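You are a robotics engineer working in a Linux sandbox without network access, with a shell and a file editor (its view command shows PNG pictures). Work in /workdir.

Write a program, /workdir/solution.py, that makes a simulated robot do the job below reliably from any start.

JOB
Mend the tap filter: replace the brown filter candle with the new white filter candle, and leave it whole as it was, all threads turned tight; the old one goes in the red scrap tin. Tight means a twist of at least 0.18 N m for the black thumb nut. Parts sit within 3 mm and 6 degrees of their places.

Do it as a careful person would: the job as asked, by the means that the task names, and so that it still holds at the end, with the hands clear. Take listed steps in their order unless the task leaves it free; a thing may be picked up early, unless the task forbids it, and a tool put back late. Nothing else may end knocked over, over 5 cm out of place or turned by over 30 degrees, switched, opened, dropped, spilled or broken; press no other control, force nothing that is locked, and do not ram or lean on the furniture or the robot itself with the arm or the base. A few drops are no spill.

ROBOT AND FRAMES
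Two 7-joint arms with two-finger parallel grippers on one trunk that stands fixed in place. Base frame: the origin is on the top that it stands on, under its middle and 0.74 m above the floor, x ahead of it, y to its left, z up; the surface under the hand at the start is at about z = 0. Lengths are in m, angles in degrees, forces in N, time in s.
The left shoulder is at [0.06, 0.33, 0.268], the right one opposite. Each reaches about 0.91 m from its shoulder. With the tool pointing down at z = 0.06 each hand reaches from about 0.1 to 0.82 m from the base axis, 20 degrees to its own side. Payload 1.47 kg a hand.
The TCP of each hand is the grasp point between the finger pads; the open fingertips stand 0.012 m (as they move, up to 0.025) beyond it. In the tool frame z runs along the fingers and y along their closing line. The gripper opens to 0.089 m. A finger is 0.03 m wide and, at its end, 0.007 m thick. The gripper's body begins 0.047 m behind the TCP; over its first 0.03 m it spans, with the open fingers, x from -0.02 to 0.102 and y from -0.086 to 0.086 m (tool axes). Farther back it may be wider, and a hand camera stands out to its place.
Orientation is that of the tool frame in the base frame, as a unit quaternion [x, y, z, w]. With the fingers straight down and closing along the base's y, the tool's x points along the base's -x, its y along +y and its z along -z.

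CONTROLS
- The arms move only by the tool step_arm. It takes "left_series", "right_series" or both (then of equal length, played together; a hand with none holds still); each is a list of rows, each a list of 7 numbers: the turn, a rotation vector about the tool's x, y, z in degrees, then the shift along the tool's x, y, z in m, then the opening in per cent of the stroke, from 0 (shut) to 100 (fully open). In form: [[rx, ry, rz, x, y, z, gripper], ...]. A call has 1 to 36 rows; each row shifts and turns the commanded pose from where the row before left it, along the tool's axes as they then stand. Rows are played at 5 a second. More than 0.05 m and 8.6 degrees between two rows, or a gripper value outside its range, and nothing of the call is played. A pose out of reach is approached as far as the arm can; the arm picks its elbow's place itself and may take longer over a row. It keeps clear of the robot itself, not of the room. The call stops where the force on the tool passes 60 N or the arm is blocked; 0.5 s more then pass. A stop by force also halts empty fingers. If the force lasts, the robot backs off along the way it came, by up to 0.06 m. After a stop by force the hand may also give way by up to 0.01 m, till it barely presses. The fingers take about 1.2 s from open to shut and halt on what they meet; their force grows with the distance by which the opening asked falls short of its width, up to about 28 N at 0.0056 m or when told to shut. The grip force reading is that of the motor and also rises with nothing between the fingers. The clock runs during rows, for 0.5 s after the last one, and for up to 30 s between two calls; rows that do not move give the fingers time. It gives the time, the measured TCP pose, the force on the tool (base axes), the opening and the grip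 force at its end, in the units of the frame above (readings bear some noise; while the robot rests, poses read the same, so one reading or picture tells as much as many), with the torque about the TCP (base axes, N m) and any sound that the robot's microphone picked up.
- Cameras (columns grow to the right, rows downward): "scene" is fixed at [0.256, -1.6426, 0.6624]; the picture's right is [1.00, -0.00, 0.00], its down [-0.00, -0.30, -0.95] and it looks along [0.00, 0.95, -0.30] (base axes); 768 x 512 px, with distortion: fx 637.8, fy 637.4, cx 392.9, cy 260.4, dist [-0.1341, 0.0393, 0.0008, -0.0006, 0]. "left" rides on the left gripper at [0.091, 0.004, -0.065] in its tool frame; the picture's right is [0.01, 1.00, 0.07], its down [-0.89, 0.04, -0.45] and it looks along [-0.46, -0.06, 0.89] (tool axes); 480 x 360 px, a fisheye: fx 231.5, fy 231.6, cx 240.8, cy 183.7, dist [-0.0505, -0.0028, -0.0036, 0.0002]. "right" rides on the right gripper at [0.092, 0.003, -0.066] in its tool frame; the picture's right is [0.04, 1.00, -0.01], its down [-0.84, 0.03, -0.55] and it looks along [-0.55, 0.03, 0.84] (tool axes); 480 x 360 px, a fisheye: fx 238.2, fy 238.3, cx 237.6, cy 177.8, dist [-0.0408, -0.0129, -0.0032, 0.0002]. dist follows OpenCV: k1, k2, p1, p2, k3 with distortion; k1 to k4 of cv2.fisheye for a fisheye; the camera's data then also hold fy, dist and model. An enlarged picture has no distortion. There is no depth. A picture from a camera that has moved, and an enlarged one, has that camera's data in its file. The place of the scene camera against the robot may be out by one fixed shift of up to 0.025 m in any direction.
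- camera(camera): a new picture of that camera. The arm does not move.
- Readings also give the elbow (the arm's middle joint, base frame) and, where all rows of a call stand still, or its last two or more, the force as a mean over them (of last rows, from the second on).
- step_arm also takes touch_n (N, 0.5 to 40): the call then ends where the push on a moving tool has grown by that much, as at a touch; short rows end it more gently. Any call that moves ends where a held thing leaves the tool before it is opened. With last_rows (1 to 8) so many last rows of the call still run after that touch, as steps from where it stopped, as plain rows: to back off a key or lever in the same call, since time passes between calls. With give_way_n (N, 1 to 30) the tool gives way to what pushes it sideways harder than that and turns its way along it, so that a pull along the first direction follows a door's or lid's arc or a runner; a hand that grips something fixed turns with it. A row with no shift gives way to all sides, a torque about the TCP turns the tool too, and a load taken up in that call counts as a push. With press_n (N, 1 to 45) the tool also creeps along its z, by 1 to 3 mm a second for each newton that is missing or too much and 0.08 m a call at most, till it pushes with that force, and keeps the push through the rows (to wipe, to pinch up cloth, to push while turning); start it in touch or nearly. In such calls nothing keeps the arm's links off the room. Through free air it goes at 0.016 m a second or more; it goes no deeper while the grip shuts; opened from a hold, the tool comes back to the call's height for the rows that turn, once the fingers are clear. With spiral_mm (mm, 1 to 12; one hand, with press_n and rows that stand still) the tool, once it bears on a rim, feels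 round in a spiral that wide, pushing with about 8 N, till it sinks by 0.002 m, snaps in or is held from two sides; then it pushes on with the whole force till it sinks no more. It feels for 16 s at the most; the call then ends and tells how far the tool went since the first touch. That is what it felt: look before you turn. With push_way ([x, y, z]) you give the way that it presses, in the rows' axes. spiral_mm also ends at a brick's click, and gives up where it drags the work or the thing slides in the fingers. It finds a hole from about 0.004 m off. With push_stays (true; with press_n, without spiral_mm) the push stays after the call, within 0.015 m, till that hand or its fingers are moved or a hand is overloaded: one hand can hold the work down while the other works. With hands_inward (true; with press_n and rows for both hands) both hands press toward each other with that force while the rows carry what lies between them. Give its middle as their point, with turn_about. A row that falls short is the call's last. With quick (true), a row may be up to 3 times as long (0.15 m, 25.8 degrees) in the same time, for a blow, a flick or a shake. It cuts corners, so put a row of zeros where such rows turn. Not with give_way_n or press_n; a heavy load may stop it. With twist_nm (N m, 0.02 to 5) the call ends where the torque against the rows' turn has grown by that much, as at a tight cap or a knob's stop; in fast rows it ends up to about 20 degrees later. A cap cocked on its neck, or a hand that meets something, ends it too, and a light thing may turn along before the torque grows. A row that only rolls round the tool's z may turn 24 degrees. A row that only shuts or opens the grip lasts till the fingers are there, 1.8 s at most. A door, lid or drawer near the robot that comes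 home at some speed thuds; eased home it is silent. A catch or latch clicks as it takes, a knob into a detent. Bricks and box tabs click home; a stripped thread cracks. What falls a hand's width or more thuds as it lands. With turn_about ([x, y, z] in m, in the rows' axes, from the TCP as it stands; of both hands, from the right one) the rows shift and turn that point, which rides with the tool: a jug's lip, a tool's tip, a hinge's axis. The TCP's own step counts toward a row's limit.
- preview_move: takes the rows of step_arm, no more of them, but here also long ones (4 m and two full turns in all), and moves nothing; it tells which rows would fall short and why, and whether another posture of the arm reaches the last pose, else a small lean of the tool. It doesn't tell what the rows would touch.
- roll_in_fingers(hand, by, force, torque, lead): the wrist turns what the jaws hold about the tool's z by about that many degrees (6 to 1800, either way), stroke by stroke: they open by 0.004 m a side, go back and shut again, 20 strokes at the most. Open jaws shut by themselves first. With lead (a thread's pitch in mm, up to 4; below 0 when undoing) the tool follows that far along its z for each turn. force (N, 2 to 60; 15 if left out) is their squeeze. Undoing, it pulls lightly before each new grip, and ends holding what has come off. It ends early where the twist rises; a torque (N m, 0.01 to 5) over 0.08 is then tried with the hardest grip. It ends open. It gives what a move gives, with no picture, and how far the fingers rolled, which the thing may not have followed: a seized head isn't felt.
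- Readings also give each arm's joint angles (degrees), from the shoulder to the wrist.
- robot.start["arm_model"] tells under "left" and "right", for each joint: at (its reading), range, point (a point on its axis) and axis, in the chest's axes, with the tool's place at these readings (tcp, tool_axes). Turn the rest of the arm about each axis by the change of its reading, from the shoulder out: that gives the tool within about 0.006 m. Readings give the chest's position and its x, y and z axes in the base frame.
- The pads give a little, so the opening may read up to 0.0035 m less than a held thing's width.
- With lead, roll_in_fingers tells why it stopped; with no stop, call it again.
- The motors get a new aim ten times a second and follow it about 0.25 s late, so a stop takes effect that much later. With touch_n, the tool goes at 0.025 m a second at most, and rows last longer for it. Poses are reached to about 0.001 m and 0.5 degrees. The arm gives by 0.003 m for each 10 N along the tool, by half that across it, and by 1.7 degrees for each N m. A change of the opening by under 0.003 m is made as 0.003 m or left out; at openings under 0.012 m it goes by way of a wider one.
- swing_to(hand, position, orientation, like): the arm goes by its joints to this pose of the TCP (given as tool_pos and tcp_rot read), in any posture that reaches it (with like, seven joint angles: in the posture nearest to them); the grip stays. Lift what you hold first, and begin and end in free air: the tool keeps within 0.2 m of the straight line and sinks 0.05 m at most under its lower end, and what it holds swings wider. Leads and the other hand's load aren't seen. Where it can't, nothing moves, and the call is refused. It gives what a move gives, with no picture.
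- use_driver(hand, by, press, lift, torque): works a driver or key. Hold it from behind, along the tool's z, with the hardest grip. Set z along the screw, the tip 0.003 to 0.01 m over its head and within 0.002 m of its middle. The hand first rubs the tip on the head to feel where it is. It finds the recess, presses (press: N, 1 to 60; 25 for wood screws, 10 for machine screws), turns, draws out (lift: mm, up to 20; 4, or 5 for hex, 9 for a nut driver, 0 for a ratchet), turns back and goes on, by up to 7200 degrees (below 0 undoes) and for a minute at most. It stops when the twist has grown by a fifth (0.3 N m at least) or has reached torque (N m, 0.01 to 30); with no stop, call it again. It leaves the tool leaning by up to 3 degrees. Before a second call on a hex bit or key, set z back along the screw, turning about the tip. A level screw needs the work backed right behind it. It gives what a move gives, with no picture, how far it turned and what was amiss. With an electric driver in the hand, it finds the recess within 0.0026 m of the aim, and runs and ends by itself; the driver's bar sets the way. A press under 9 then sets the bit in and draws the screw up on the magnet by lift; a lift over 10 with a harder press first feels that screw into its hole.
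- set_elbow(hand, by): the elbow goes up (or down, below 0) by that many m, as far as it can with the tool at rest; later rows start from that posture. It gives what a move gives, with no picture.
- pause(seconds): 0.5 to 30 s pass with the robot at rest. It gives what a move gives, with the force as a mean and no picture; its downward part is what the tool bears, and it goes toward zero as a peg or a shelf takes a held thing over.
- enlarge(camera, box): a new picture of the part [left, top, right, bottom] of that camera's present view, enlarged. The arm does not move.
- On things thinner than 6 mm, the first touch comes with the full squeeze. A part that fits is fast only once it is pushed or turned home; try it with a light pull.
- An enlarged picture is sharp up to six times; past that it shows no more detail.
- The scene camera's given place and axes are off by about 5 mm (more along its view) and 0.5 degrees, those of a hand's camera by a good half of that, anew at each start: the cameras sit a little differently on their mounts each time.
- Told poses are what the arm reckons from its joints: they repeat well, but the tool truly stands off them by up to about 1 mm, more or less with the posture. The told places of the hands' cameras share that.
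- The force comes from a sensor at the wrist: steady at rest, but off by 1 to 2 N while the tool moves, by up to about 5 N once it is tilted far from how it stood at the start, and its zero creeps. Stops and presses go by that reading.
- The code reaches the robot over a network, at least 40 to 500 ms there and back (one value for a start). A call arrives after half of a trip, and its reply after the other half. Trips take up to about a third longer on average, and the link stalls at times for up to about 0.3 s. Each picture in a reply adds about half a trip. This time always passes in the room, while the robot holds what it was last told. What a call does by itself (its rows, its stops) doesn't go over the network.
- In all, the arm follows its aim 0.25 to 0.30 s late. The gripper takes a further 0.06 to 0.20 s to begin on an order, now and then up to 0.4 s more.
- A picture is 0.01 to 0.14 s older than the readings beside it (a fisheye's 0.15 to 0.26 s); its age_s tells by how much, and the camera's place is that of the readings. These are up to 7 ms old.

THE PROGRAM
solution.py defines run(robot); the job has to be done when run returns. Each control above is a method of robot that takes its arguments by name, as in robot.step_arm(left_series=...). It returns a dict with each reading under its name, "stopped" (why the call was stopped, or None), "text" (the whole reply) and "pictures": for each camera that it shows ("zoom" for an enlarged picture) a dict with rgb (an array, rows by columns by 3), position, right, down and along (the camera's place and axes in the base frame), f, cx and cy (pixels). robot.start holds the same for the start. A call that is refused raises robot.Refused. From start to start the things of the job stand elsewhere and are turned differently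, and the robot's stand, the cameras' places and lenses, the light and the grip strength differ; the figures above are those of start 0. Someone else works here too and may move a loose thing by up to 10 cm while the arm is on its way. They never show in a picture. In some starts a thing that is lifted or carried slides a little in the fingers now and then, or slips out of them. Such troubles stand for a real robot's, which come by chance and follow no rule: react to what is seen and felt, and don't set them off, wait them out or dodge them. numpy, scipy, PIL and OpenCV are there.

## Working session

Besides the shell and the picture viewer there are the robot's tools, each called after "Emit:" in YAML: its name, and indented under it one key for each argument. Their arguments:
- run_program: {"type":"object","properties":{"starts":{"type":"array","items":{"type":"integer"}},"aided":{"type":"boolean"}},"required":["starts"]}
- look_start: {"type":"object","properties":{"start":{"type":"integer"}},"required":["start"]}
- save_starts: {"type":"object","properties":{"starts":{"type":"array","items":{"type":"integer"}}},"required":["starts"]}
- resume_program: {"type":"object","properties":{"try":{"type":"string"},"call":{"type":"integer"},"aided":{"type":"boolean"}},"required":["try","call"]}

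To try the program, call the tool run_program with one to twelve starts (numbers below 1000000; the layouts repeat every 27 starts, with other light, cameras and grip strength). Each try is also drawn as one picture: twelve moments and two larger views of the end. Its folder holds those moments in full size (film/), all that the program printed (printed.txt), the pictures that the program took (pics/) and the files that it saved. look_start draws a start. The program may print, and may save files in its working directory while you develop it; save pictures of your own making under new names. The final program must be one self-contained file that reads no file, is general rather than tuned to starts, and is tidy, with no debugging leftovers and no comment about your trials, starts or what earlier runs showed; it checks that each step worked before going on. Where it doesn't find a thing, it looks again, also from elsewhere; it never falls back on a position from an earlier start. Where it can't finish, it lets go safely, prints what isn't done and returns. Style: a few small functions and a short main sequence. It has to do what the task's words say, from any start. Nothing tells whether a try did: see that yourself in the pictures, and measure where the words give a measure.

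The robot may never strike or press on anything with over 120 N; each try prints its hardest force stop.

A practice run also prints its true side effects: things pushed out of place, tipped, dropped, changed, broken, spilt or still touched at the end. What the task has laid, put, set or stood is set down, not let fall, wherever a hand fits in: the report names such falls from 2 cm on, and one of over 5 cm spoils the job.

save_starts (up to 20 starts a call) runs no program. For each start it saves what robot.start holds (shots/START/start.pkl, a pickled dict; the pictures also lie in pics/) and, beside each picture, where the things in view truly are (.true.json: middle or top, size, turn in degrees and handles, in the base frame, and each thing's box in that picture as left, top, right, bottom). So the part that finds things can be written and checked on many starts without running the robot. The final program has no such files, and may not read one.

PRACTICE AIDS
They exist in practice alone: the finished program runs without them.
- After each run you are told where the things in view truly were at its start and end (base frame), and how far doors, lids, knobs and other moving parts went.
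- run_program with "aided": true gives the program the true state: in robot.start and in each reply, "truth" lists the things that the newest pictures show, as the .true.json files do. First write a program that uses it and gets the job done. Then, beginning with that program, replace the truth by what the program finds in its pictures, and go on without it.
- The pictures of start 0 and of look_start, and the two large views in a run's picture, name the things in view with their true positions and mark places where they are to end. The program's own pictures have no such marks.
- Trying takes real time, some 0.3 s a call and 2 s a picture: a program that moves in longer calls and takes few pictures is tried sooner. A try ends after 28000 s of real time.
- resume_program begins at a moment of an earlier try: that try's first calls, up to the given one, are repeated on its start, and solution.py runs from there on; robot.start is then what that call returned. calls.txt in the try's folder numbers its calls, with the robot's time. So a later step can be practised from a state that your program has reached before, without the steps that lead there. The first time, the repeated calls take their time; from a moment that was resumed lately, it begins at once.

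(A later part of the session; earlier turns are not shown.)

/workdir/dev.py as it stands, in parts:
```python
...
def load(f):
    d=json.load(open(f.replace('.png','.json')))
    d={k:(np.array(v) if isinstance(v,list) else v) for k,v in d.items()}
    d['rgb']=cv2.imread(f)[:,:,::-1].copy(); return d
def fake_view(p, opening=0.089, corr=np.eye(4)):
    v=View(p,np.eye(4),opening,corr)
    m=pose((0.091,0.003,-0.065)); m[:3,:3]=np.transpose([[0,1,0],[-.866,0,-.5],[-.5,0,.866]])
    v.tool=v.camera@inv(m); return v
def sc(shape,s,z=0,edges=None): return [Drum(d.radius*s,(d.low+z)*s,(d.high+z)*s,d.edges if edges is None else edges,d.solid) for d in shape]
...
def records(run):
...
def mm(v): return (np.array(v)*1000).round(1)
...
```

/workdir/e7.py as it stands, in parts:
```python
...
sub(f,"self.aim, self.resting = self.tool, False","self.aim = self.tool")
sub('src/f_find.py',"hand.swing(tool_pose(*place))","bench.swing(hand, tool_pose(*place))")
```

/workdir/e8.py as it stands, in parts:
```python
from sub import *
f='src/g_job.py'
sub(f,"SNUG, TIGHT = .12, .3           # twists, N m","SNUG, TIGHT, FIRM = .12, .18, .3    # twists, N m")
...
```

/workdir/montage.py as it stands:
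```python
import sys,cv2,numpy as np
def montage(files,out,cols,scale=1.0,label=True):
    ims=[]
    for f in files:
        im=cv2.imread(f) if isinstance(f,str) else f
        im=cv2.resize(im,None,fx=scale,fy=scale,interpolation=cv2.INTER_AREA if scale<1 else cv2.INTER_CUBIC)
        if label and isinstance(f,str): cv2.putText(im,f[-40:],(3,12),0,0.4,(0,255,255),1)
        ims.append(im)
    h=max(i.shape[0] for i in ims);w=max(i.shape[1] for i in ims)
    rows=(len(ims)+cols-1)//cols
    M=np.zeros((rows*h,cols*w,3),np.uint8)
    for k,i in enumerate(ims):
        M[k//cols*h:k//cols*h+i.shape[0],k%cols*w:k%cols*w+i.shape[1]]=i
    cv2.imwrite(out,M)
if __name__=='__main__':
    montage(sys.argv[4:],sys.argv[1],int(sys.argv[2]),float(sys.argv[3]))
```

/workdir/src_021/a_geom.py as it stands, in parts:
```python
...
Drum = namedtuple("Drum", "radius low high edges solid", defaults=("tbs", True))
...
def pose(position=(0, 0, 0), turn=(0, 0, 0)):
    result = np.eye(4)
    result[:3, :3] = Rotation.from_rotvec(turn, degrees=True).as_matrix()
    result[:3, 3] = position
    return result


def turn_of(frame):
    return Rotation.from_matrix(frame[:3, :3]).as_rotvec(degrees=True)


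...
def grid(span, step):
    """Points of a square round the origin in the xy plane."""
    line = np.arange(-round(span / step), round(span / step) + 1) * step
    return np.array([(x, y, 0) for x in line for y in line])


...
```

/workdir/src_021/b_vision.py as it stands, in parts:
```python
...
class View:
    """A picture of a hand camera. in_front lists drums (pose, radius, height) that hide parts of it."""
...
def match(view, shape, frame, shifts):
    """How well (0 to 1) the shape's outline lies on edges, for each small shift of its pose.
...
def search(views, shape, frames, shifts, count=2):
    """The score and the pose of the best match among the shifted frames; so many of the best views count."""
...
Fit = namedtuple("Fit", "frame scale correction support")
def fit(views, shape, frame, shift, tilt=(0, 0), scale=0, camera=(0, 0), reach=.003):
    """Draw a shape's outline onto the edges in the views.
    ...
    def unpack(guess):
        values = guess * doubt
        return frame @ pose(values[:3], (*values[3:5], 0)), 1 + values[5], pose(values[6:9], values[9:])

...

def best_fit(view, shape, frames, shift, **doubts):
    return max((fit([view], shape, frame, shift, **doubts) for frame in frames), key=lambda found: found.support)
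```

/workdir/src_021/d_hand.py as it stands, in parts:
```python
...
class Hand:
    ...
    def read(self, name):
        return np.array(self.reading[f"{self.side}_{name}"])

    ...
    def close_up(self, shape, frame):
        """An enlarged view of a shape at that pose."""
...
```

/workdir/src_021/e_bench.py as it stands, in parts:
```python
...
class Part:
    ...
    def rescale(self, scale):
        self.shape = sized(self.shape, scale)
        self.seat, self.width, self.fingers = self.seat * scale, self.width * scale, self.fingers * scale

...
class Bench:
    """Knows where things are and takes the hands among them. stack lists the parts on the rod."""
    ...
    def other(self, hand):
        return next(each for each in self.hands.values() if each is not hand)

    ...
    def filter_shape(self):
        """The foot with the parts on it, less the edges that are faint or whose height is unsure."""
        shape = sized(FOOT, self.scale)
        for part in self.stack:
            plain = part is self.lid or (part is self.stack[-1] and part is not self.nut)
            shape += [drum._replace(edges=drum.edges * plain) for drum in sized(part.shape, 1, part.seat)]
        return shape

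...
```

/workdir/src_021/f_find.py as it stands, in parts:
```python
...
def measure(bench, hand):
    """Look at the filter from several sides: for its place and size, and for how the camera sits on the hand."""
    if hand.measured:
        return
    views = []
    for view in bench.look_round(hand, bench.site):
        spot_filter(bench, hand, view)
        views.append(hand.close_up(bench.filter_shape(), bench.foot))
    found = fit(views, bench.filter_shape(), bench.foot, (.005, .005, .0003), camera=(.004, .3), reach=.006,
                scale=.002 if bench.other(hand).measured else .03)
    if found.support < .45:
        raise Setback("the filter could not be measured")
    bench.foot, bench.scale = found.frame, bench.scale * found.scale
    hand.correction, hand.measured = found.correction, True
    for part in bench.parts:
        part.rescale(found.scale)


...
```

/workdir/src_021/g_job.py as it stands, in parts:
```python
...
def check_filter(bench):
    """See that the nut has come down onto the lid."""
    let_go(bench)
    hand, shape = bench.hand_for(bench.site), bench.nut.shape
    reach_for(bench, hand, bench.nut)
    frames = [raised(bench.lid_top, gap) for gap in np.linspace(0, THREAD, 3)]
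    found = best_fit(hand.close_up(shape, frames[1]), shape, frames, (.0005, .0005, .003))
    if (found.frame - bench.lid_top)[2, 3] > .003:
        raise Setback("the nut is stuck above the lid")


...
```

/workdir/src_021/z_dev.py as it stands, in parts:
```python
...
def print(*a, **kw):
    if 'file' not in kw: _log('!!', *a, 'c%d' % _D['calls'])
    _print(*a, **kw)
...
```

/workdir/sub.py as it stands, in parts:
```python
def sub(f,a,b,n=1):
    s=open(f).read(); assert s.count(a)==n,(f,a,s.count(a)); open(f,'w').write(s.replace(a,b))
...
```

View /workdir/v/m1016.png

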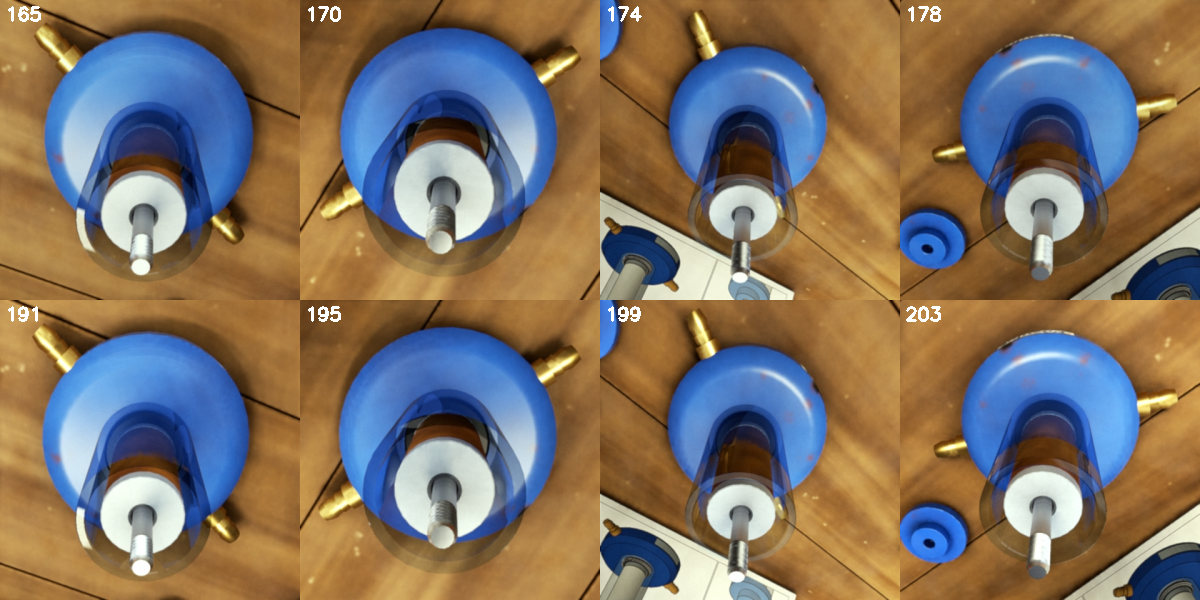

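```bash
cd /workdir && cat > t27.py <<'EOF'
from dev import *
d='runs/021_start1016/pics/'
b=Bench(_Rob); b.scale=.985
for p in b.parts: p.rescale(b.scale)
b.foot=pose((.409,-.128,-.006))
for ns in ((164,169,173,177),(190,194,198,202)):
    whole=[fake_view(load(d+f'{n}_left.png')) for n in ns]
    zoom=[View(load(d+f'{n+1}_zoom.png'),w.tool,.089,np.eye(4)) for n,w in zip(ns,whole)]
    for stack in ([b.old,b.tube],[b.old]):
        b.stack=stack; foot=b.foot; sc=[]
        for w in whole:
            s,foot=search([w],b.filter_shape(),[foot],grid(.012,.001)); sc.append(round(float(s),2))
        for start in (foot,b.foot):
            f=fit(zoom,b.filter_shape(),start,(.005,.005,.0003),camera=(.004,.3),reach=.006,scale=.002)
            print(ns[0],len(stack),sc,'from',mm(start[:2,3]),'support %.2f'%f.support,mm(f.frame[:3,3]),mm(f.correction[:3,3]),turn_of(f.correction).round(2))
EOF
python3 t27.py; grep -h "= measure" runs/016_start17/log.txt | head -1; python3 - <<'EOF'
import glob,re,collections
S=collections.defaultdict(list)
for f in glob.glob('runs/0[12]*/log.txt'):
    step=''
    for l in open(f):
        if l.startswith('## '): step=' '.join(l.split()[1:-2])
        m=re.match(r'  fit#\d+ support (\S+).*cam',l)
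        if m: S[step].append(float(m[1]))
for k,v in S.items(): print(k,len(v),min(v),sorted(v)[len(v)//2])
EOF
```

```text
 = measure right hand err [0.4, -0.2, -0.1] scale 0.991 true 0.992
unscrew 46 0.74 0.87
put_on lid 2 0.8 0.81
measure right hand 45 0.72 0.87
measure left hand 27 0.7 0.83
take_off lid 6 0.81 0.86
scrap brown candle 3 0.9 0.91
take_off clear tube 3 0.79 0.85
take_off thumb nut 2 0.83 0.85
put_on clear tube 1 0.93 0.93Traceback (most recent call last):
  File "/workdir/t27.py", line 3, in <module>
    b=Bench(_Rob); b.scale=.985
            ^^^^
NameError: name '_Rob' is not defined
```

```bash
cd /workdir && sed -i 's/^from dev import \*/from dev import *\nfrom dev import _Rob/; s/b.scale=.985/b.scale=.992/' t27.py && python3 t27.py
```

```text
164 2 [0.66, 0.68, 0.68, 0.61] from [ 405. -125.] support 0.42 [ 406.8 -124.8   -6. ] [ 0.2 -0.4  8.6] [-0.5 -0.2  0.6]
164 2 [0.66, 0.68, 0.68, 0.61] from [ 409. -128.] support 0.77 [ 408.5 -125.7   -6.2] [-1.5  1.6 10.9] [-0.13 -0.02  0.32]
164 1 [0.77, 0.75, 0.77, 0.77] from [ 404. -125.] support 0.87 [ 408.4 -125.7   -6.1] [-1.6  2.3 11.7] [0.04 0.02 0.3 ]
164 1 [0.77, 0.75, 0.77, 0.77] from [ 409. -128.] support 0.87 [ 408.4 -125.7   -6.1] [-1.6  2.3 11.7] [0.04 0.02 0.3 ]
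190 2 [0.66, 0.68, 0.68, 0.61] from [ 405. -125.] support 0.40 [ 406.3 -125.1   -6. ] [ 0.  -1.6  7.6] [-0.68 -0.15  0.5 ]
190 2 [0.66, 0.68, 0.68, 0.61] from [ 409. -128.] support 0.78 [ 408.4 -125.8   -6. ] [-1.8  1.8 11. ] [-0.09  0.08  0.21]
190 1 [0.76, 0.75, 0.78, 0.76] from [ 405. -125.] support 0.88 [ 408.3 -125.8   -6. ] [-1.9  2.2 11.4] [-0.02  0.13  0.16]
190 1 [0.76, 0.75, 0.78, 0.76] from [ 409. -128.] support 0.88 [ 408.3 -125.8   -6. ] [-1.9  2.2 11.4] [-0.02  0.12  0.17]
```

```bash
cd /workdir && cat > e9.py <<'EOF'
from sub import *
sub('src/b_vision.py','''def best_fit(view, shape, frames, shift, **doubts):
    return max((fit([view], shape,''','''def best_fit(views, shape, frames, shift, **doubts):
    return max((fit(views, shape,''')
f='src/f_find.py'
sub(f,'best_fit(view, ','best_fit([view], ',3)
sub('src/g_job.py','best_fit(hand.close_up(shape, frames[1]),','best_fit([hand.close_up(shape, frames[1])],')
sub(f,'''    found = fit(views, bench.filter_shape(), bench.foot, (.005, .005, .0003), camera=(.004, .3), reach=.006,
                scale=.002 if bench.other(hand).measured else .03)
    if found.support < .45:''','''    frames = [pose(shift) @ bench.foot for shift in grid(.004, .004)]
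    found = best_fit(views, bench.filter_shape(), frames, (.005, .005, .0003), camera=(.004, .3), reach=.006,
                     scale=.002 if bench.other(hand).measured else .03)
    if found.support < .55:''')
EOF
python3 e9.py && grep -n "best_fit(" src/*.py | cut -c1-110 && python3 - <<'EOF'
s=open('t27.py').read()
s=s.replace("for start in (foot,b.foot):","for start in (foot,):").replace("f=fit(zoom,b.filter_shape(),start,","f=best_fit(zoom,b.filter_shape(),[pose(x)@start for x in grid(.004,.004)],").replace("([b.old,b.tube],[b.old])","([b.old,b.tube],)")
exec(s)
EOF
cat > t28.py <<'EOF'
from dev import *
import os
from multiprocessing import Pool
def one(run):
    out=[]
    for r in records(run):
        if r['kind']=='fit' and 'camera' in r['kw']:
            T=r['truth'].get('blue filter foot')
            if not T: continue
            V=[unpack(v) for v in r['views']]; sh=[Drum(*d) for d in r['shape']]
            a=Fit(*r['result']); b=best_fit(V,sh,[pose(x)@r['frame'] for x in grid(.004,.004)],*r['a'],**r['kw'])
            e=lambda f:(norm(f.frame[:2,3]-T['centre'][:2])*1000,abs(f.scale*sh[0].radius/.0624-sum(T['size'])/.472)*100)
            out.append((a.support,b.support,*e(a),*e(b),norm((a.correction-b.correction)[:3,3])*1000))
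    return out
with Pool(2) as P: R=np.array(sum(P.map(one,[r for r in sorted(os.listdir('runs')) if r[:3] in ('015','016','020')]),[]))
np.set_printoptions(precision=2,suppress=True)
print(len(R),'support old,new | old err mm, scale % | new err, scale | cam diff'); print('min',R.min(0)); print('mean',R.mean(0)); print('max',R.max(0))
EOF
time python3 t28.py
```

```text
src/b_vision.py:197:def best_fit(views, shape, frames, shift, **doubts):
src/f_find.py:62:    found = best_fit(views, bench.filter_shape(), frames, (.005, .005, .0003), camera=(.004, 
src/f_find.py:106:    found = best_fit([view], part.shape, frames, level_doubt(part.frame))
src/f_find.py:197:    kept = best_fit([view], part.shape, [held @ pose(X * shift) for shift in (0, -.002, .002
src/f_find.py:199:    slid = best_fit([view], part.shape, [pose(sight * share) @ moved for share in (0, -.02, 
src/g_job.py:221:    found = best_fit([hand.close_up(shape, frames[1])], shape, frames, (.0005, .0005, .003))
164 2 [0.66, 0.68, 0.68, 0.61] from [ 405. -125.] support 0.77 [ 408.5 -125.7   -6.2] [-1.5  1.6 10.8] [-0.14 -0.02  0.34]
190 2 [0.66, 0.68, 0.68, 0.61] from [ 405. -125.] support 0.78 [ 408.4 -125.7   -6. ] [-1.7  1.8 11. ] [-0.09  0.08  0.21]
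40 support old,new | old err mm, scale % | new err, scale | cam diff
min [0.74 0.8  0.11 0.01 0.15 0.01 0.01]
mean [0.87 0.87 0.54 0.19 0.54 0.17 0.17]
max [0.91 0.92 1.1  1.27 1.11 0.53 5.14]
real	0m39.229s
user	1m12.497s
sys	0m0.629s
```

```bash
cd /workdir && cat build.sh && ls && ls src && diff -r src src_021
```

```text
#!/bin/bash
cd /workdir
if [ "$1" = final ]; then cat src/[a-y]_*.py > solution.py; else cat src/[a-y]_*.py src/z_dev.py $@ > solution.py; fi
python3 -c "import ast;ast.parse(open('solution.py').read());exec(open('solution.py').read())"; wc -l solution.py; date
body.py
build.sh
curve.py
dev.py
e1.py
e2.py
e3.py
e4.py
e5.py
e6.py
e7.py
e8.py
e9.py
final_017.py
final_021.py
jstat.py
kin.py
lg.sh
lib0.py
meas.py
mkfault.py
mock.py
montage.py
pics
runs
shots
show_truth.py
solution.py
src
src_010
src_011
src_012
src_013
src_014
src_015
src_016
src_021
start0
stats.py
sub.py
t1.py
t10.py
t11.py
t12.py
t13.py
t14.py
t15.py
t16.py
t17.py
t18.py
t19.py
t2.py
t20.py
t21.py
t22.py
t23.py
t24.py
t25.py
t26.py
t27.py
t28.py
t3.py
t4.py
t5.py
t6.py
t7.py
t8.py
t9.py
v
a_geom.py
b_vision.py
c_table.py
d_hand.py
e_bench.py
f_find.py
g_job.py
z_dev.py
zz_fault.py
zz_twist.py
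diff -r src/b_vision.py src_021/b_vision.py
197,198c197,198
< def best_fit(views, shape, frames, shift, **doubts):
<     return max((fit(views, shape, frame, shift, **doubts) for frame in frames), key=lambda found: found.support)
---
> def best_fit(view, shape, frames, shift, **doubts):
>     return max((fit([view], shape, frame, shift, **doubts) for frame in frames), key=lambda found: found.support)
diff -r src/f_find.py src_021/f_find.py
61,64c61,63
<     frames = [pose(shift) @ bench.foot for shift in grid(.004, .004)]
<     found = best_fit(views, bench.filter_shape(), frames, (.005, .005, .0003), camera=(.004, .3), reach=.006,
<                      scale=.002 if bench.other(hand).measured else .03)
<     if found.support < .55:
---
>     found = fit(views, bench.filter_shape(), bench.foot, (.005, .005, .0003), camera=(.004, .3), reach=.006,
>                 scale=.002 if bench.other(hand).measured else .03)
>     if found.support < .45:
106c105
<     found = best_fit([view], part.shape, frames, level_doubt(part.frame))
---
>     found = best_fit(view, part.shape, frames, level_doubt(part.frame))
197c196
<     kept = best_fit([view], part.shape, [held @ pose(X * shift) for shift in (0, -.002, .002)],
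---
>     kept = best_fit(view, part.shape, [held @ pose(X * shift) for shift in (0, -.002, .002)],
199c198
<     slid = best_fit([view], part.shape, [pose(sight * share) @ moved for share in (0, -.02, .02)],
---
>     slid = best_fit(view, part.shape, [pose(sight * share) @ moved for share in (0, -.02, .02)],
diff -r src/g_job.py src_021/g_job.py
221c221
<     found = best_fit([hand.close_up(shape, frames[1])], shape, frames, (.0005, .0005, .003))
---
>     found = best_fit(hand.close_up(shape, frames[1]), shape, frames, (.0005, .0005, .003))
```

```bash
cd /workdir && ./build.sh && timeout 500 python3 mock.py | tail -30; ./build.sh final; awk 'length>120' solution.py | wc -l
```

```text
1422 solution.py
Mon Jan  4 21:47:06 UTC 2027
Setback: the lid left the fingers.
Setback: the thumb nut left the fingers.
Setback: the thumb nut left the fingers.
1317 solution.py
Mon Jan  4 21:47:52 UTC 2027
0
```

```bash
cd /workdir && sed -n 1,480p solution.py
```

```text
"""Mend the tap filter: take it apart, scrap the brown candle, build it up with the white one.

All parts of the filter are turned shapes on one rod. They are found and measured by laying
their outlines over the pictures of the hand cameras. Poses are 4 x 4 matrices in the base
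frame, lengths are in m and angles in degrees.
"""
from collections import namedtuple
from copy import copy
from functools import cached_property
from itertools import chain, product
from operator import itemgetter

import cv2
import numpy as np
from numpy.linalg import inv, norm
from scipy import ndimage
from scipy.spatial.transform import Rotation

# A shape is a list of drums round one axis. A solid drum hides what lies behind it; of its
# edges, those named are looked for: t(op), b(ottom), s(ides). The true scale is measured.
Drum = namedtuple("Drum", "radius low high edges solid", defaults=("tbs", True))
FOOT = [Drum(.0624, .004, .018), Drum(.052, .018, .031, ""), Drum(.0232, .031, .036, "b"),
        Drum(.004, .037, .170, "s"), Drum(.0032, .170, .172, "t")]
CANDLE = [Drum(.0177, 0, .091), Drum(.0061, 0, .091, "tb", False)]
TUBE = [Drum(.028, 0, .1035, solid=False), Drum(.0239, 0, .1035, solid=False)]
LID = [Drum(.023, 0, .0067, "b"), Drum(.029, .0067, .014), Drum(.0155, .014, .0243),
       Drum(.0049, 0, .0243, "tb", False)]
NUT = [Drum(.01, 0, .0044, "b"), Drum(.0133, .0044, .0153, "bs"), Drum(.0127, .0153, .0163, "t"),
       Drum(.0051, 0, .0163, "tb", False)]
FOOT_TOP, ROD_TOP = .031, .172

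STROKE, CAMERA = .089, np.array([.088, 0, -.07])
ORIGIN, X, Y, UP = np.eye(4)[:, 1:]
first = itemgetter(0)


class Setback(Exception):
    """A step did not work out."""


# ---------------------------------------------------------------- geometry

def pose(position=(0, 0, 0), turn=(0, 0, 0)):
    result = np.eye(4)
    result[:3, :3] = Rotation.from_rotvec(turn, degrees=True).as_matrix()
    result[:3, 3] = position
    return result


def turn_of(frame):
    return Rotation.from_matrix(frame[:3, :3]).as_rotvec(degrees=True)


def part_of(step, share):
    return pose(step[:3, 3] * share, turn_of(step) * share)


def transform(frame, points):
    return points @ frame[:3, :3].T + frame[:3, 3]


def raised(frame, height):
    return pose(UP * height) @ frame


def at_height(frame, height):
    return raised(frame, height - frame[2, 3])


def tool_pose(position, heading, lean=0):
    """Fingers down and leaning toward the heading, with the camera behind them."""
    return pose(position, UP * heading) @ pose(turn=Y * (180 - lean))


def backed(tool):
    """The tool lifted off what it touches and drawn back along its fingers."""
    return raised(tool, .011) @ pose(UP * -.14)


def bearing(vector):
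    return np.degrees(np.arctan2(vector[1], vector[0]))


def heading_of(tool):
    return bearing(tool[:3, 1]) - 90


def tilt_of(axis):
    return np.degrees(np.arccos(np.clip(axis[2], -1, 1)))


def wrapped(angle):
    return (angle + 180) % 360 - 180


def grid(span, step):
    """Points of a square round the origin in the xy plane."""
    line = np.arange(-round(span / step), round(span / step) + 1) * step
    return np.array([(x, y, 0) for x in line for y in line])


def sized(shape, scale, lift=0):
    return [drum._replace(radius=drum.radius * scale, low=drum.low * scale + lift, high=drum.high * scale + lift)
            for drum in shape]


def inside(points, drum):
    x, y, z = np.moveaxis(points, -1, 0)
    return (np.hypot(x, y) < drum.radius - 1e-4) & (z > drum.low) & (z < drum.high)


def fingertip(opening):
    """How far the fingertips stand beyond the TCP; they swing on links of 55 mm."""
    return np.sqrt(.055 ** 2 - (opening / 2 - .009) ** 2) - .030


# ---------------------------------------------------------------- seeing

class View:
    """A picture of a hand camera. in_front lists drums (pose, radius, height) that hide parts of it."""

    def __init__(self, picture, tool, opening, correction, in_front=()):
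        self.picture, self.tool, self.opening, self.in_front = picture, tool, opening, in_front
        told = pose(picture["position"])
        told[:3, :3] = np.transpose([picture["right"], picture["down"], picture["along"]])
        self.camera = told @ correction
        self.size = np.array(picture["rgb"].shape[1::-1])

    def unmasked(self):
        view = copy(self)
        view.in_front = ()
        return view

    def project(self, points, nudge=np.eye(4)):
        lens = self.picture
        local = transform(inv(self.camera @ nudge), points)
        if lens.get("model") == "fisheye":
            off_axis = norm(local[..., :2], axis=-1) + 1e-9
            angle = np.minimum(np.arctan2(off_axis, local[..., 2]), 1.4)
            gain = angle * np.polyval([*lens["dist"][::-1], 1], angle ** 2) / off_axis
        else:
            gain = 1 / np.maximum(local[..., 2], 1e-3)
        focus = lens["f"], lens.get("fy", lens["f"])
        return local[..., :2] * gain[..., None] * focus + (lens["cx"], lens["cy"])

    def sample(self, image, pixels):
        return cv2.remap(image, pixels.astype(np.float32), None, cv2.INTER_LINEAR)

    def normals(self, points, tangents):
        along = self.project(points + tangents * 1e-4) - self.project(points)
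        return along[:, ::-1] * (1, -1) / norm(along, axis=1, keepdims=True)

    def unhidden(self, points):
        """Which points the hand's fingers, its body and what it holds leave in sight."""
        eye = self.camera[:3, 3]
        length = norm(points - eye, axis=-1, keepdims=True)
        rays = eye + (points - eye)[..., None, :] * np.minimum(np.arange(.05, .22, .006) / length, 1)[..., None]
        x, y, z = np.moveaxis(transform(inv(self.tool), rays), -1, 0)
        out, back = abs(y) - self.opening / 2, fingertip(self.opening) + .001 - z
        hidden = (abs(x) < .017) & (back > 0) & (out > -.0005) & (out < .008 + back / 3)
        hidden |= (abs(x) < .04) & (z < -.045)
        for frame, radius, height in self.in_front:
            hidden |= inside(transform(inv(frame), rays), Drum(radius + .002, -.002, height))
        return ~hidden.any(axis=-1)

    @cached_property
    def slopes(self):
        """Colour gradients, rows x columns x 6, in units of the picture's usual gradient."""
        tone = cv2.GaussianBlur(np.sqrt(self.picture["rgb"].astype(np.float32) + 10), (0, 0), 1.0)
        tone += 1.5 * (tone - tone.mean(axis=2, keepdims=True))
        both = np.dstack([cv2.Sobel(tone, -1, 1, 0), cv2.Sobel(tone, -1, 0, 1)])
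        return both / max(np.median(norm(both, axis=2)), .5)

    @cached_property
    def edge_maps(self):
        """For eight directions of the normal, how surely (0 to 1) such an edge passes near a pixel."""
        power = (self.slopes ** 2).sum(axis=2) + 1e-6
        maps = []
        for angle in np.arange(8) * np.pi / 8:
            across = self.slopes[..., :3] * np.cos(angle) + self.slopes[..., 3:] * np.sin(angle)
            sure = ((across ** 2).sum(axis=2) / power) ** 4 * power / (power + 6)
            maps.append(cv2.GaussianBlur(cv2.dilate(sure, np.ones((3, 3))), (0, 0), 1.0))
        return np.pad(np.array(maps)[:, 1:-1, 1:-1], ((0, 0), (1, 1), (1, 1)))

    @cached_property
    def shading(self):
        """Gradients of brightness and of two tints, rows x columns x 2 x 3, up to length 1; zero at bold edges."""
        tone = np.log(cv2.GaussianBlur(self.picture["rgb"].astype(np.float32), (0, 0), 1.8) + 8)
        slopes = np.stack(np.gradient(tone, axis=(1, 0)), axis=2) @ [(.33, 2.1, 1.2), (.33, 0, -2.4), (.33, -2.1, 1.2)]
        steepness = norm(slopes, axis=(2, 3))
        faint = ndimage.maximum_filter(steepness, 5, mode="constant", cval=1) < .17
        return (slopes * (faint / np.hypot(steepness, .02))[..., None, None]).astype(np.float32)


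def outline(shape, frame, view, spacing):
    """Points and tangents, in the shape's own frame, of the edges that the view can show."""
    eye = transform(inv(frame), view.camera[:3, 3])
    points, tangents = [], []
    for drum in shape:
        count = int(np.clip(2 * np.pi * drum.radius, .06, .25) / spacing)
        angles = np.linspace(0, 2 * np.pi, count, endpoint=False)
        spokes = np.c_[np.cos(angles), np.sin(angles), 0 * angles]
        for edge, height in (("t", drum.high), ("b", drum.low)):
            if edge in drum.edges:
                points.append(spokes * drum.radius + UP * height)
                tangents.append(spokes[:, [1, 0, 2]] * (-1, 1, 0))
        if "s" in drum.edges and norm(eye[:2]) > 1.5 * drum.radius:
            heights = np.arange(drum.low + spacing, drum.high - spacing, 2 * spacing)
            for side in (-1, 1):
                angle = np.arctan2(eye[1], eye[0]) + side * np.arccos(drum.radius / norm(eye[:2]))
                points.append(np.outer(heights, UP) + (X * np.cos(angle) + Y * np.sin(angle)) * drum.radius)
                tangents.append(np.tile(UP, (len(heights), 1)))
    points, tangents = np.vstack(points), np.vstack(tangents)
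    sight = (eye - points) / norm(eye - points, axis=1, keepdims=True)
    rays = points[:, None] + sight[:, None] * np.r_[.001, .002, np.arange(.004, .17, .003)][:, None]
    seen = view.unhidden(transform(frame, points))
    for drum in shape:
        if drum.solid:
            seen &= ~inside(rays, drum).any(axis=1)
    return points[seen], tangents[seen]


def match(view, shape, frame, shifts):
    """How well (0 to 1) the shape's outline lies on edges, for each small shift of its pose.

    A clear shape has faint edges; it also scores for darkening and tinting what is behind it.
    """
    points, tangents = outline(shape, frame, view, .004)
    if len(points) < 20:
        return np.zeros(len(shifts))
    points, tangents = transform(frame, points), tangents @ frame[:3, :3].T
    pixels, normals = view.project(points), view.normals(points, tangents)
    rates = [(view.project(points + axis * .005) - view.project(points - axis * .005)) / .01 for axis in np.eye(3)]
    columns, rows = np.clip(np.round(pixels + np.tensordot(shifts, rates, 1)).astype(int), 0, view.size - 1).T
    directions = np.round(bearing(normals.T) / 22.5).astype(int) % 8
    score = view.edge_maps[directions[:, None], rows, columns].mean(axis=0)
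    if not any(drum.solid for drum in shape):
        outward = normals * np.sign(((pixels - pixels.mean(axis=0)) * normals).sum(axis=1, keepdims=True))
        rim = (outward @ pixels.T).max(axis=1) < (outward * pixels).sum(axis=1) + 1.5
        step = np.tensordot(outward[rim], view.shading[rows[rim], columns[rim]], ((0, 1), (0, 2))) / max(rim.sum(), 20)
        score += step[:, 0] + norm(step[:, 1:], axis=1)
    return score


def search(views, shape, frames, shifts, count=2):
    """The score and the pose of the best match among the shifted frames; so many of the best views count."""
    best = 0, frames[0]
    for frame in frames:
        scores = np.sort([match(view, shape, frame, shifts) for view in views], axis=0)[-count:].mean(axis=0)
        if scores.max() > best[0]:
            best = scores.max(), pose(shifts[scores.argmax()]) @ frame
    return best


def nearest_edges(view, points, tangents, reach):
    """For outline points: the edge pixels found within reach of them, the normals and the strengths."""
    pixels, normals = view.project(points), view.normals(points, tangents)
    width = max(2.5, reach * view.picture["f"] / norm(points.mean(axis=0) - view.camera[:3, 3]))
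    offsets = np.linspace(-1.5, 1.5, 61) * width
    slopes = view.sample(view.slopes, pixels[:, None] + normals[:, None] * offsets[:, None])
    slopes = slopes.reshape(len(points), -1, 2, 3)
    across = norm(np.einsum("pojc,pj->poc", slopes, normals), axis=2)
    strength = across * (across / (norm(slopes, axis=(2, 3)) + 1e-6)) ** 4
    peaks = (across >= np.roll(across, 1, axis=1)) & (across > np.roll(across, -1, axis=1))
    peaks[:, [0, -1]] = False
    chosen = (peaks * strength / (strength + 6) * np.exp(-(offsets / width) ** 2 / 2)).argmax(axis=1)
    return pixels + normals * offsets[chosen, None], normals, (peaks * strength)[np.arange(len(points)), chosen]


Fit = namedtuple("Fit", "frame scale correction support")


def fit(views, shape, frame, shift, tilt=(0, 0), scale=0, camera=(0, 0), reach=.003):
    """Draw a shape's outline onto the edges in the views.

    shift and tilt (along and about the shape's axes), scale and camera (its shift and turn on the
    hand) tell how far each may be off. support is the share of the outline that lies on edges.
    """
    doubt = np.r_[shift, tilt, scale, [camera[0]] * 3, [camera[1]] * 3]

    def unpack(guess):
        values = guess * doubt
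        return frame @ pose(values[:3], (*values[3:5], 0)), 1 + values[5], pose(values[6:9], values[9:])

    def misses(guess, edges):
        placed, size, nudge = unpack(guess)
        return np.concatenate([((view.project(transform(placed, points * size), nudge) - pixels) * normals).sum(axis=1)
                               for view, points, pixels, normals, _ in edges])

    guess = np.zeros(12)
    outlines = [(view, *outline(shape, frame, view, .0015)) for view in views]
    outlines = [entry for entry in outlines if len(entry[1]) > 20]
    if not outlines:
        return Fit(*unpack(guess), 0)
    for width in np.geomspace(reach, .0005, 7):
        placed, size, nudge = unpack(guess)
        edges = []
        for view, points, tangents in outlines:
            apparent = view.camera @ inv(view.camera @ nudge) @ placed
            edges.append((view, points, *nearest_edges(
                view, transform(apparent, points * size), tangents @ apparent[:3, :3].T, width)))
        strength = np.concatenate([entry[4] for entry in edges])
        miss = misses(guess, edges)
        rates = np.transpose([(misses(guess + step, edges) - miss) / .01 for step in np.eye(12) * .01])
        for _ in range(5):
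            weight = .2 * strength ** 2 / (strength ** 2 + 9) / (1 + (miss * .0006 / width) ** 2) ** 2
            step = -np.linalg.solve(rates.T * weight @ rates + np.eye(12), rates.T @ (weight * miss) + guess)
            guess, miss = guess + step, miss + rates @ step
    shown = np.concatenate([((pixels > 0) & (pixels < view.size)).all(axis=1) for view, _, pixels, _, _ in edges])
    return Fit(*unpack(guess), ((abs(miss) < 1.5) & (strength > 1.5)).sum() / max(shown.sum(), len(shown) / 2))


def best_fit(views, shape, frames, shift, **doubts):
    return max((fit(views, shape, frame, shift, **doubts) for frame in frames), key=lambda found: found.support)


CELL = .005
CELLS = np.stack(np.meshgrid(np.arange(0, 1, CELL), np.arange(-.7, .55, CELL), [0.], indexing="ij"), -1)[:, :, 0]


def table_colours(view, height):
    """Masks over CELLS, taken at that height: in sight, like the table's wood, reddish, and deep red."""
    points = CELLS + UP * height
    rgb = view.sample(cv2.GaussianBlur(view.picture["rgb"], (0, 0), 1.2), view.project(points))
    seen = view.unhidden(points) & (rgb.max(axis=2) > 14)
    red_green, green_blue = np.moveaxis(-np.diff(np.log(rgb + 8.), axis=2), 2, 0)
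    hue, depth = bearing((red_green, green_blue)), np.hypot(red_green, green_blue)
    steep = norm(points[..., :2] - view.camera[:2, 3], axis=2) < 1.5 * view.camera[2, 3]
    warm = seen & steep & (red_green > .12) & (red_green < .8) & (green_blue > -.05)
    wood = seen & warm.any()
    if warm.any():
        wood &= (abs(hue - np.median(hue[warm])) < 12) & (abs(depth / np.median(depth[warm]) - 1) < .5)
    reddish = seen & ~wood & (red_green > .12) & (hue < 38)
    return seen, wood & steep, reddish, reddish & (red_green > .7)


def find_tin(view, table):
    """The middle of the red patch that has the size and shape of the scrap tin, or None. Its floor may glare."""
    _, _, reddish, red = table_colours(view, table + .02)
    filled = ndimage.binary_fill_holes(ndimage.binary_closing(reddish, iterations=2))
    patches, count = ndimage.label(ndimage.binary_opening(filled, iterations=2))
    for patch in (patches == index + 1 for index in range(count)):
        middle, sides, _ = cv2.minAreaRect(CELLS[patch][:, :2].astype(np.float32))
        if (.092 < min(sides) < .14 and .13 < max(sides) < .185 and red[patch].mean() > .1
                and patch.sum() * CELL ** 2 > .85 * np.prod(sides)):
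            return np.array([*middle, 0])
    return None


def distance_to(mask):
    return ndimage.distance_transform_edt(~mask) * CELL


def cell_of(point):
    index = np.round((point[:2] - CELLS[0, 0, :2]) / CELL).astype(int)
    return tuple(np.clip(index, 0, np.array(CELLS.shape[:2]) - 1))


def cells_from(point):
    return norm(CELLS[..., :2] - point[:2], axis=2)


def cells_near(point, radius):
    return cells_from(point) < radius

# ---------------------------------------------------------------- one arm

class Hand:
    """Moves one arm and works its camera. aim is the commanded pose, load the part held, hold its pose in the tool."""

    def __init__(self, robot, side):
        self.robot, self.side, self.reading = robot, side, robot.start
        self.name, self.sense = f"{side} hand", 1 if side == "left" else -1
        self.shoulder = np.add(robot.start["chest position"], robot.start["arm_model"][side]["point"][0])
        self.aim, self.opening = self.tool, STROKE
        self.resting, self.aside = False, 60 * self.sense
        self.load, self.hold, self.missed = None, None, []
        self.correction, self.measured = np.eye(4), False
        self.first_view = self.view(robot.start["pictures"][side])

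    def read(self, name):
        return np.array(self.reading[f"{self.side}_{name}"])

    @property
    def tool(self):
        return pose(self.read("tool_pos"), Rotation.from_quat(self.read("tcp_rot")).as_rotvec(degrees=True))

    @property
    def wrist(self):
        """The last joint's angle, counted like a heading."""
        return self.sense * self.read("joint angles")[6]

    def to_flange(self, tool):
        return transform(tool, -.247 * UP) - self.shoulder

    def wrist_at(self, tool):
        return wrapped(heading_of(tool) - bearing(self.to_flange(tool)) - 180)

    def strain(self, tool):
        """A cost of a pose: about 1 where the arm is nearly stretched, folded, wound up or at the other shoulder."""
        span = self.to_flange(tool)
        along = span @ tool[:3, 2]
        stretch = np.hypot(along, np.sqrt(span @ span - along ** 2) - .076)
        gaps = norm(transform(tool, np.outer((0, 1), CAMERA))[:, :2] - self.shoulder[:2] * (1, -1), axis=1)
        return ((max(stretch - .57, .22 - stretch, 0) / .06) ** 4 + (self.wrist_at(tool) / 160) ** 8
                + sum((np.maximum(.26 - gaps, 0) / .08) ** 4)
                + 20 * sum(norm((tool - missed)[:2] * (1, 1, 2, 15)) < 1.1 for missed in self.missed))

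    def play(self, steps, **options):
        """Play steps, given in the tool's frame. True if the call was stopped."""
        for done in range(0, len(steps), 36):
            chunk = steps[done:done + 36]
            percent = 100 * np.clip(self.opening / STROKE, 0, 1)
            rows = [np.r_[turn_of(step), step[:3, 3], percent].round(6).tolist() for step in chunk]
            self.reading = self.robot.step_arm(**{f"{self.side}_series": rows}, **options)
            self.aim = np.linalg.multi_dot([self.aim, *chunk])
            error = inv(self.aim) @ self.tool
            astray = self.reading["stopped"] or norm(error[:3, 3]) > .004 or norm(turn_of(error)) > 2
            self.aim = self.aim @ part_of(error, 1 if astray else .25)
            if self.load and self.read("grip_width") < self.opening + .005:
                lost, self.load = self.load, None
                lost.frame = self.tool @ self.hold
                raise Setback(f"the {lost.name} left the fingers")
            if self.reading["stopped"]:
                return True
        return False

    def follow(self, poses, pace=.04, **options):
        """Go through the poses along straight lines, by at most pace a row. True if stopped."""
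        steps, here = [], self.aim
        for target in poses:
            start, whole = here, inv(here) @ target
            count = int(max(norm(whole[:3, 3]) / pace, norm(turn_of(whole)) / 8.4)) + 1
            for share in np.arange(1, count + 1) / count:
                steps.append(inv(here) @ start @ part_of(whole, share))
                here = here @ steps[-1]
        return self.play(steps, **options)

    def move(self, *poses, pace=.04):
        """Go through the poses. If that fails, note it and go back."""
        path = [self.aim, *poses]
        if self.follow(poses, pace) or norm((self.tool - poses[-1]) * (1, 1, 1, 10)) > .15:
            self.missed.append(poses[-1])
            reached = np.argmin([norm((self.tool - tool) * (1, 1, 1, 10)) for tool in path[:-1]])
            self.follow(path[max(reached - 1, 0)::-1], pace)
            raise Setback(f"the {self.name} did not get where it was sent")

    def feel(self, target, force=4, pace=.005):
        """Go slowly toward the target. True if something was touched on the way."""
        return self.follow([target], pace, touch_n=force)

    def descend(self, target):
        """Go over the target and feel the way down to it. If that fails, note it and go up again."""
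        above = at_height(target, self.aim[2, 3])
        self.move(above)
        self.feel(target)
        if self.tool[2, 3] > target[2, 3] + .007:
            self.missed.append(target)
            self.follow([above], .012)
            raise Setback(f"the {self.name} met something on its way down")

    def roll(self, angle, advance, pace=23.9, **options):
        """Turn about the fingers' axis, clockwise from above, and advance along it. True if stopped."""
        count = int(abs(angle) / pace) + 1
        return self.play([pose(UP * advance / count, UP * angle / count)] * count, **options)

    def jaws(self, opening):
        self.opening = opening
        self.play([np.eye(4)])

    def grip(self, part, lean=0):
        """Shut the fingers on a part and give way to it if it pushes them sideways."""
        before = self.read("force")
        self.jaws(part.span(lean) - .012)
        if abs(self.read("grip_width") - part.span(lean)) > .0045:
            raise Setback(f"the fingers did not get hold of the {part.name}")
        push = (self.read("force") - before) * (1, 1, 0)
        if norm(push) > 2:
            self.follow([pose(np.clip(push, -6, 6) * .00025) @ self.aim])
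```

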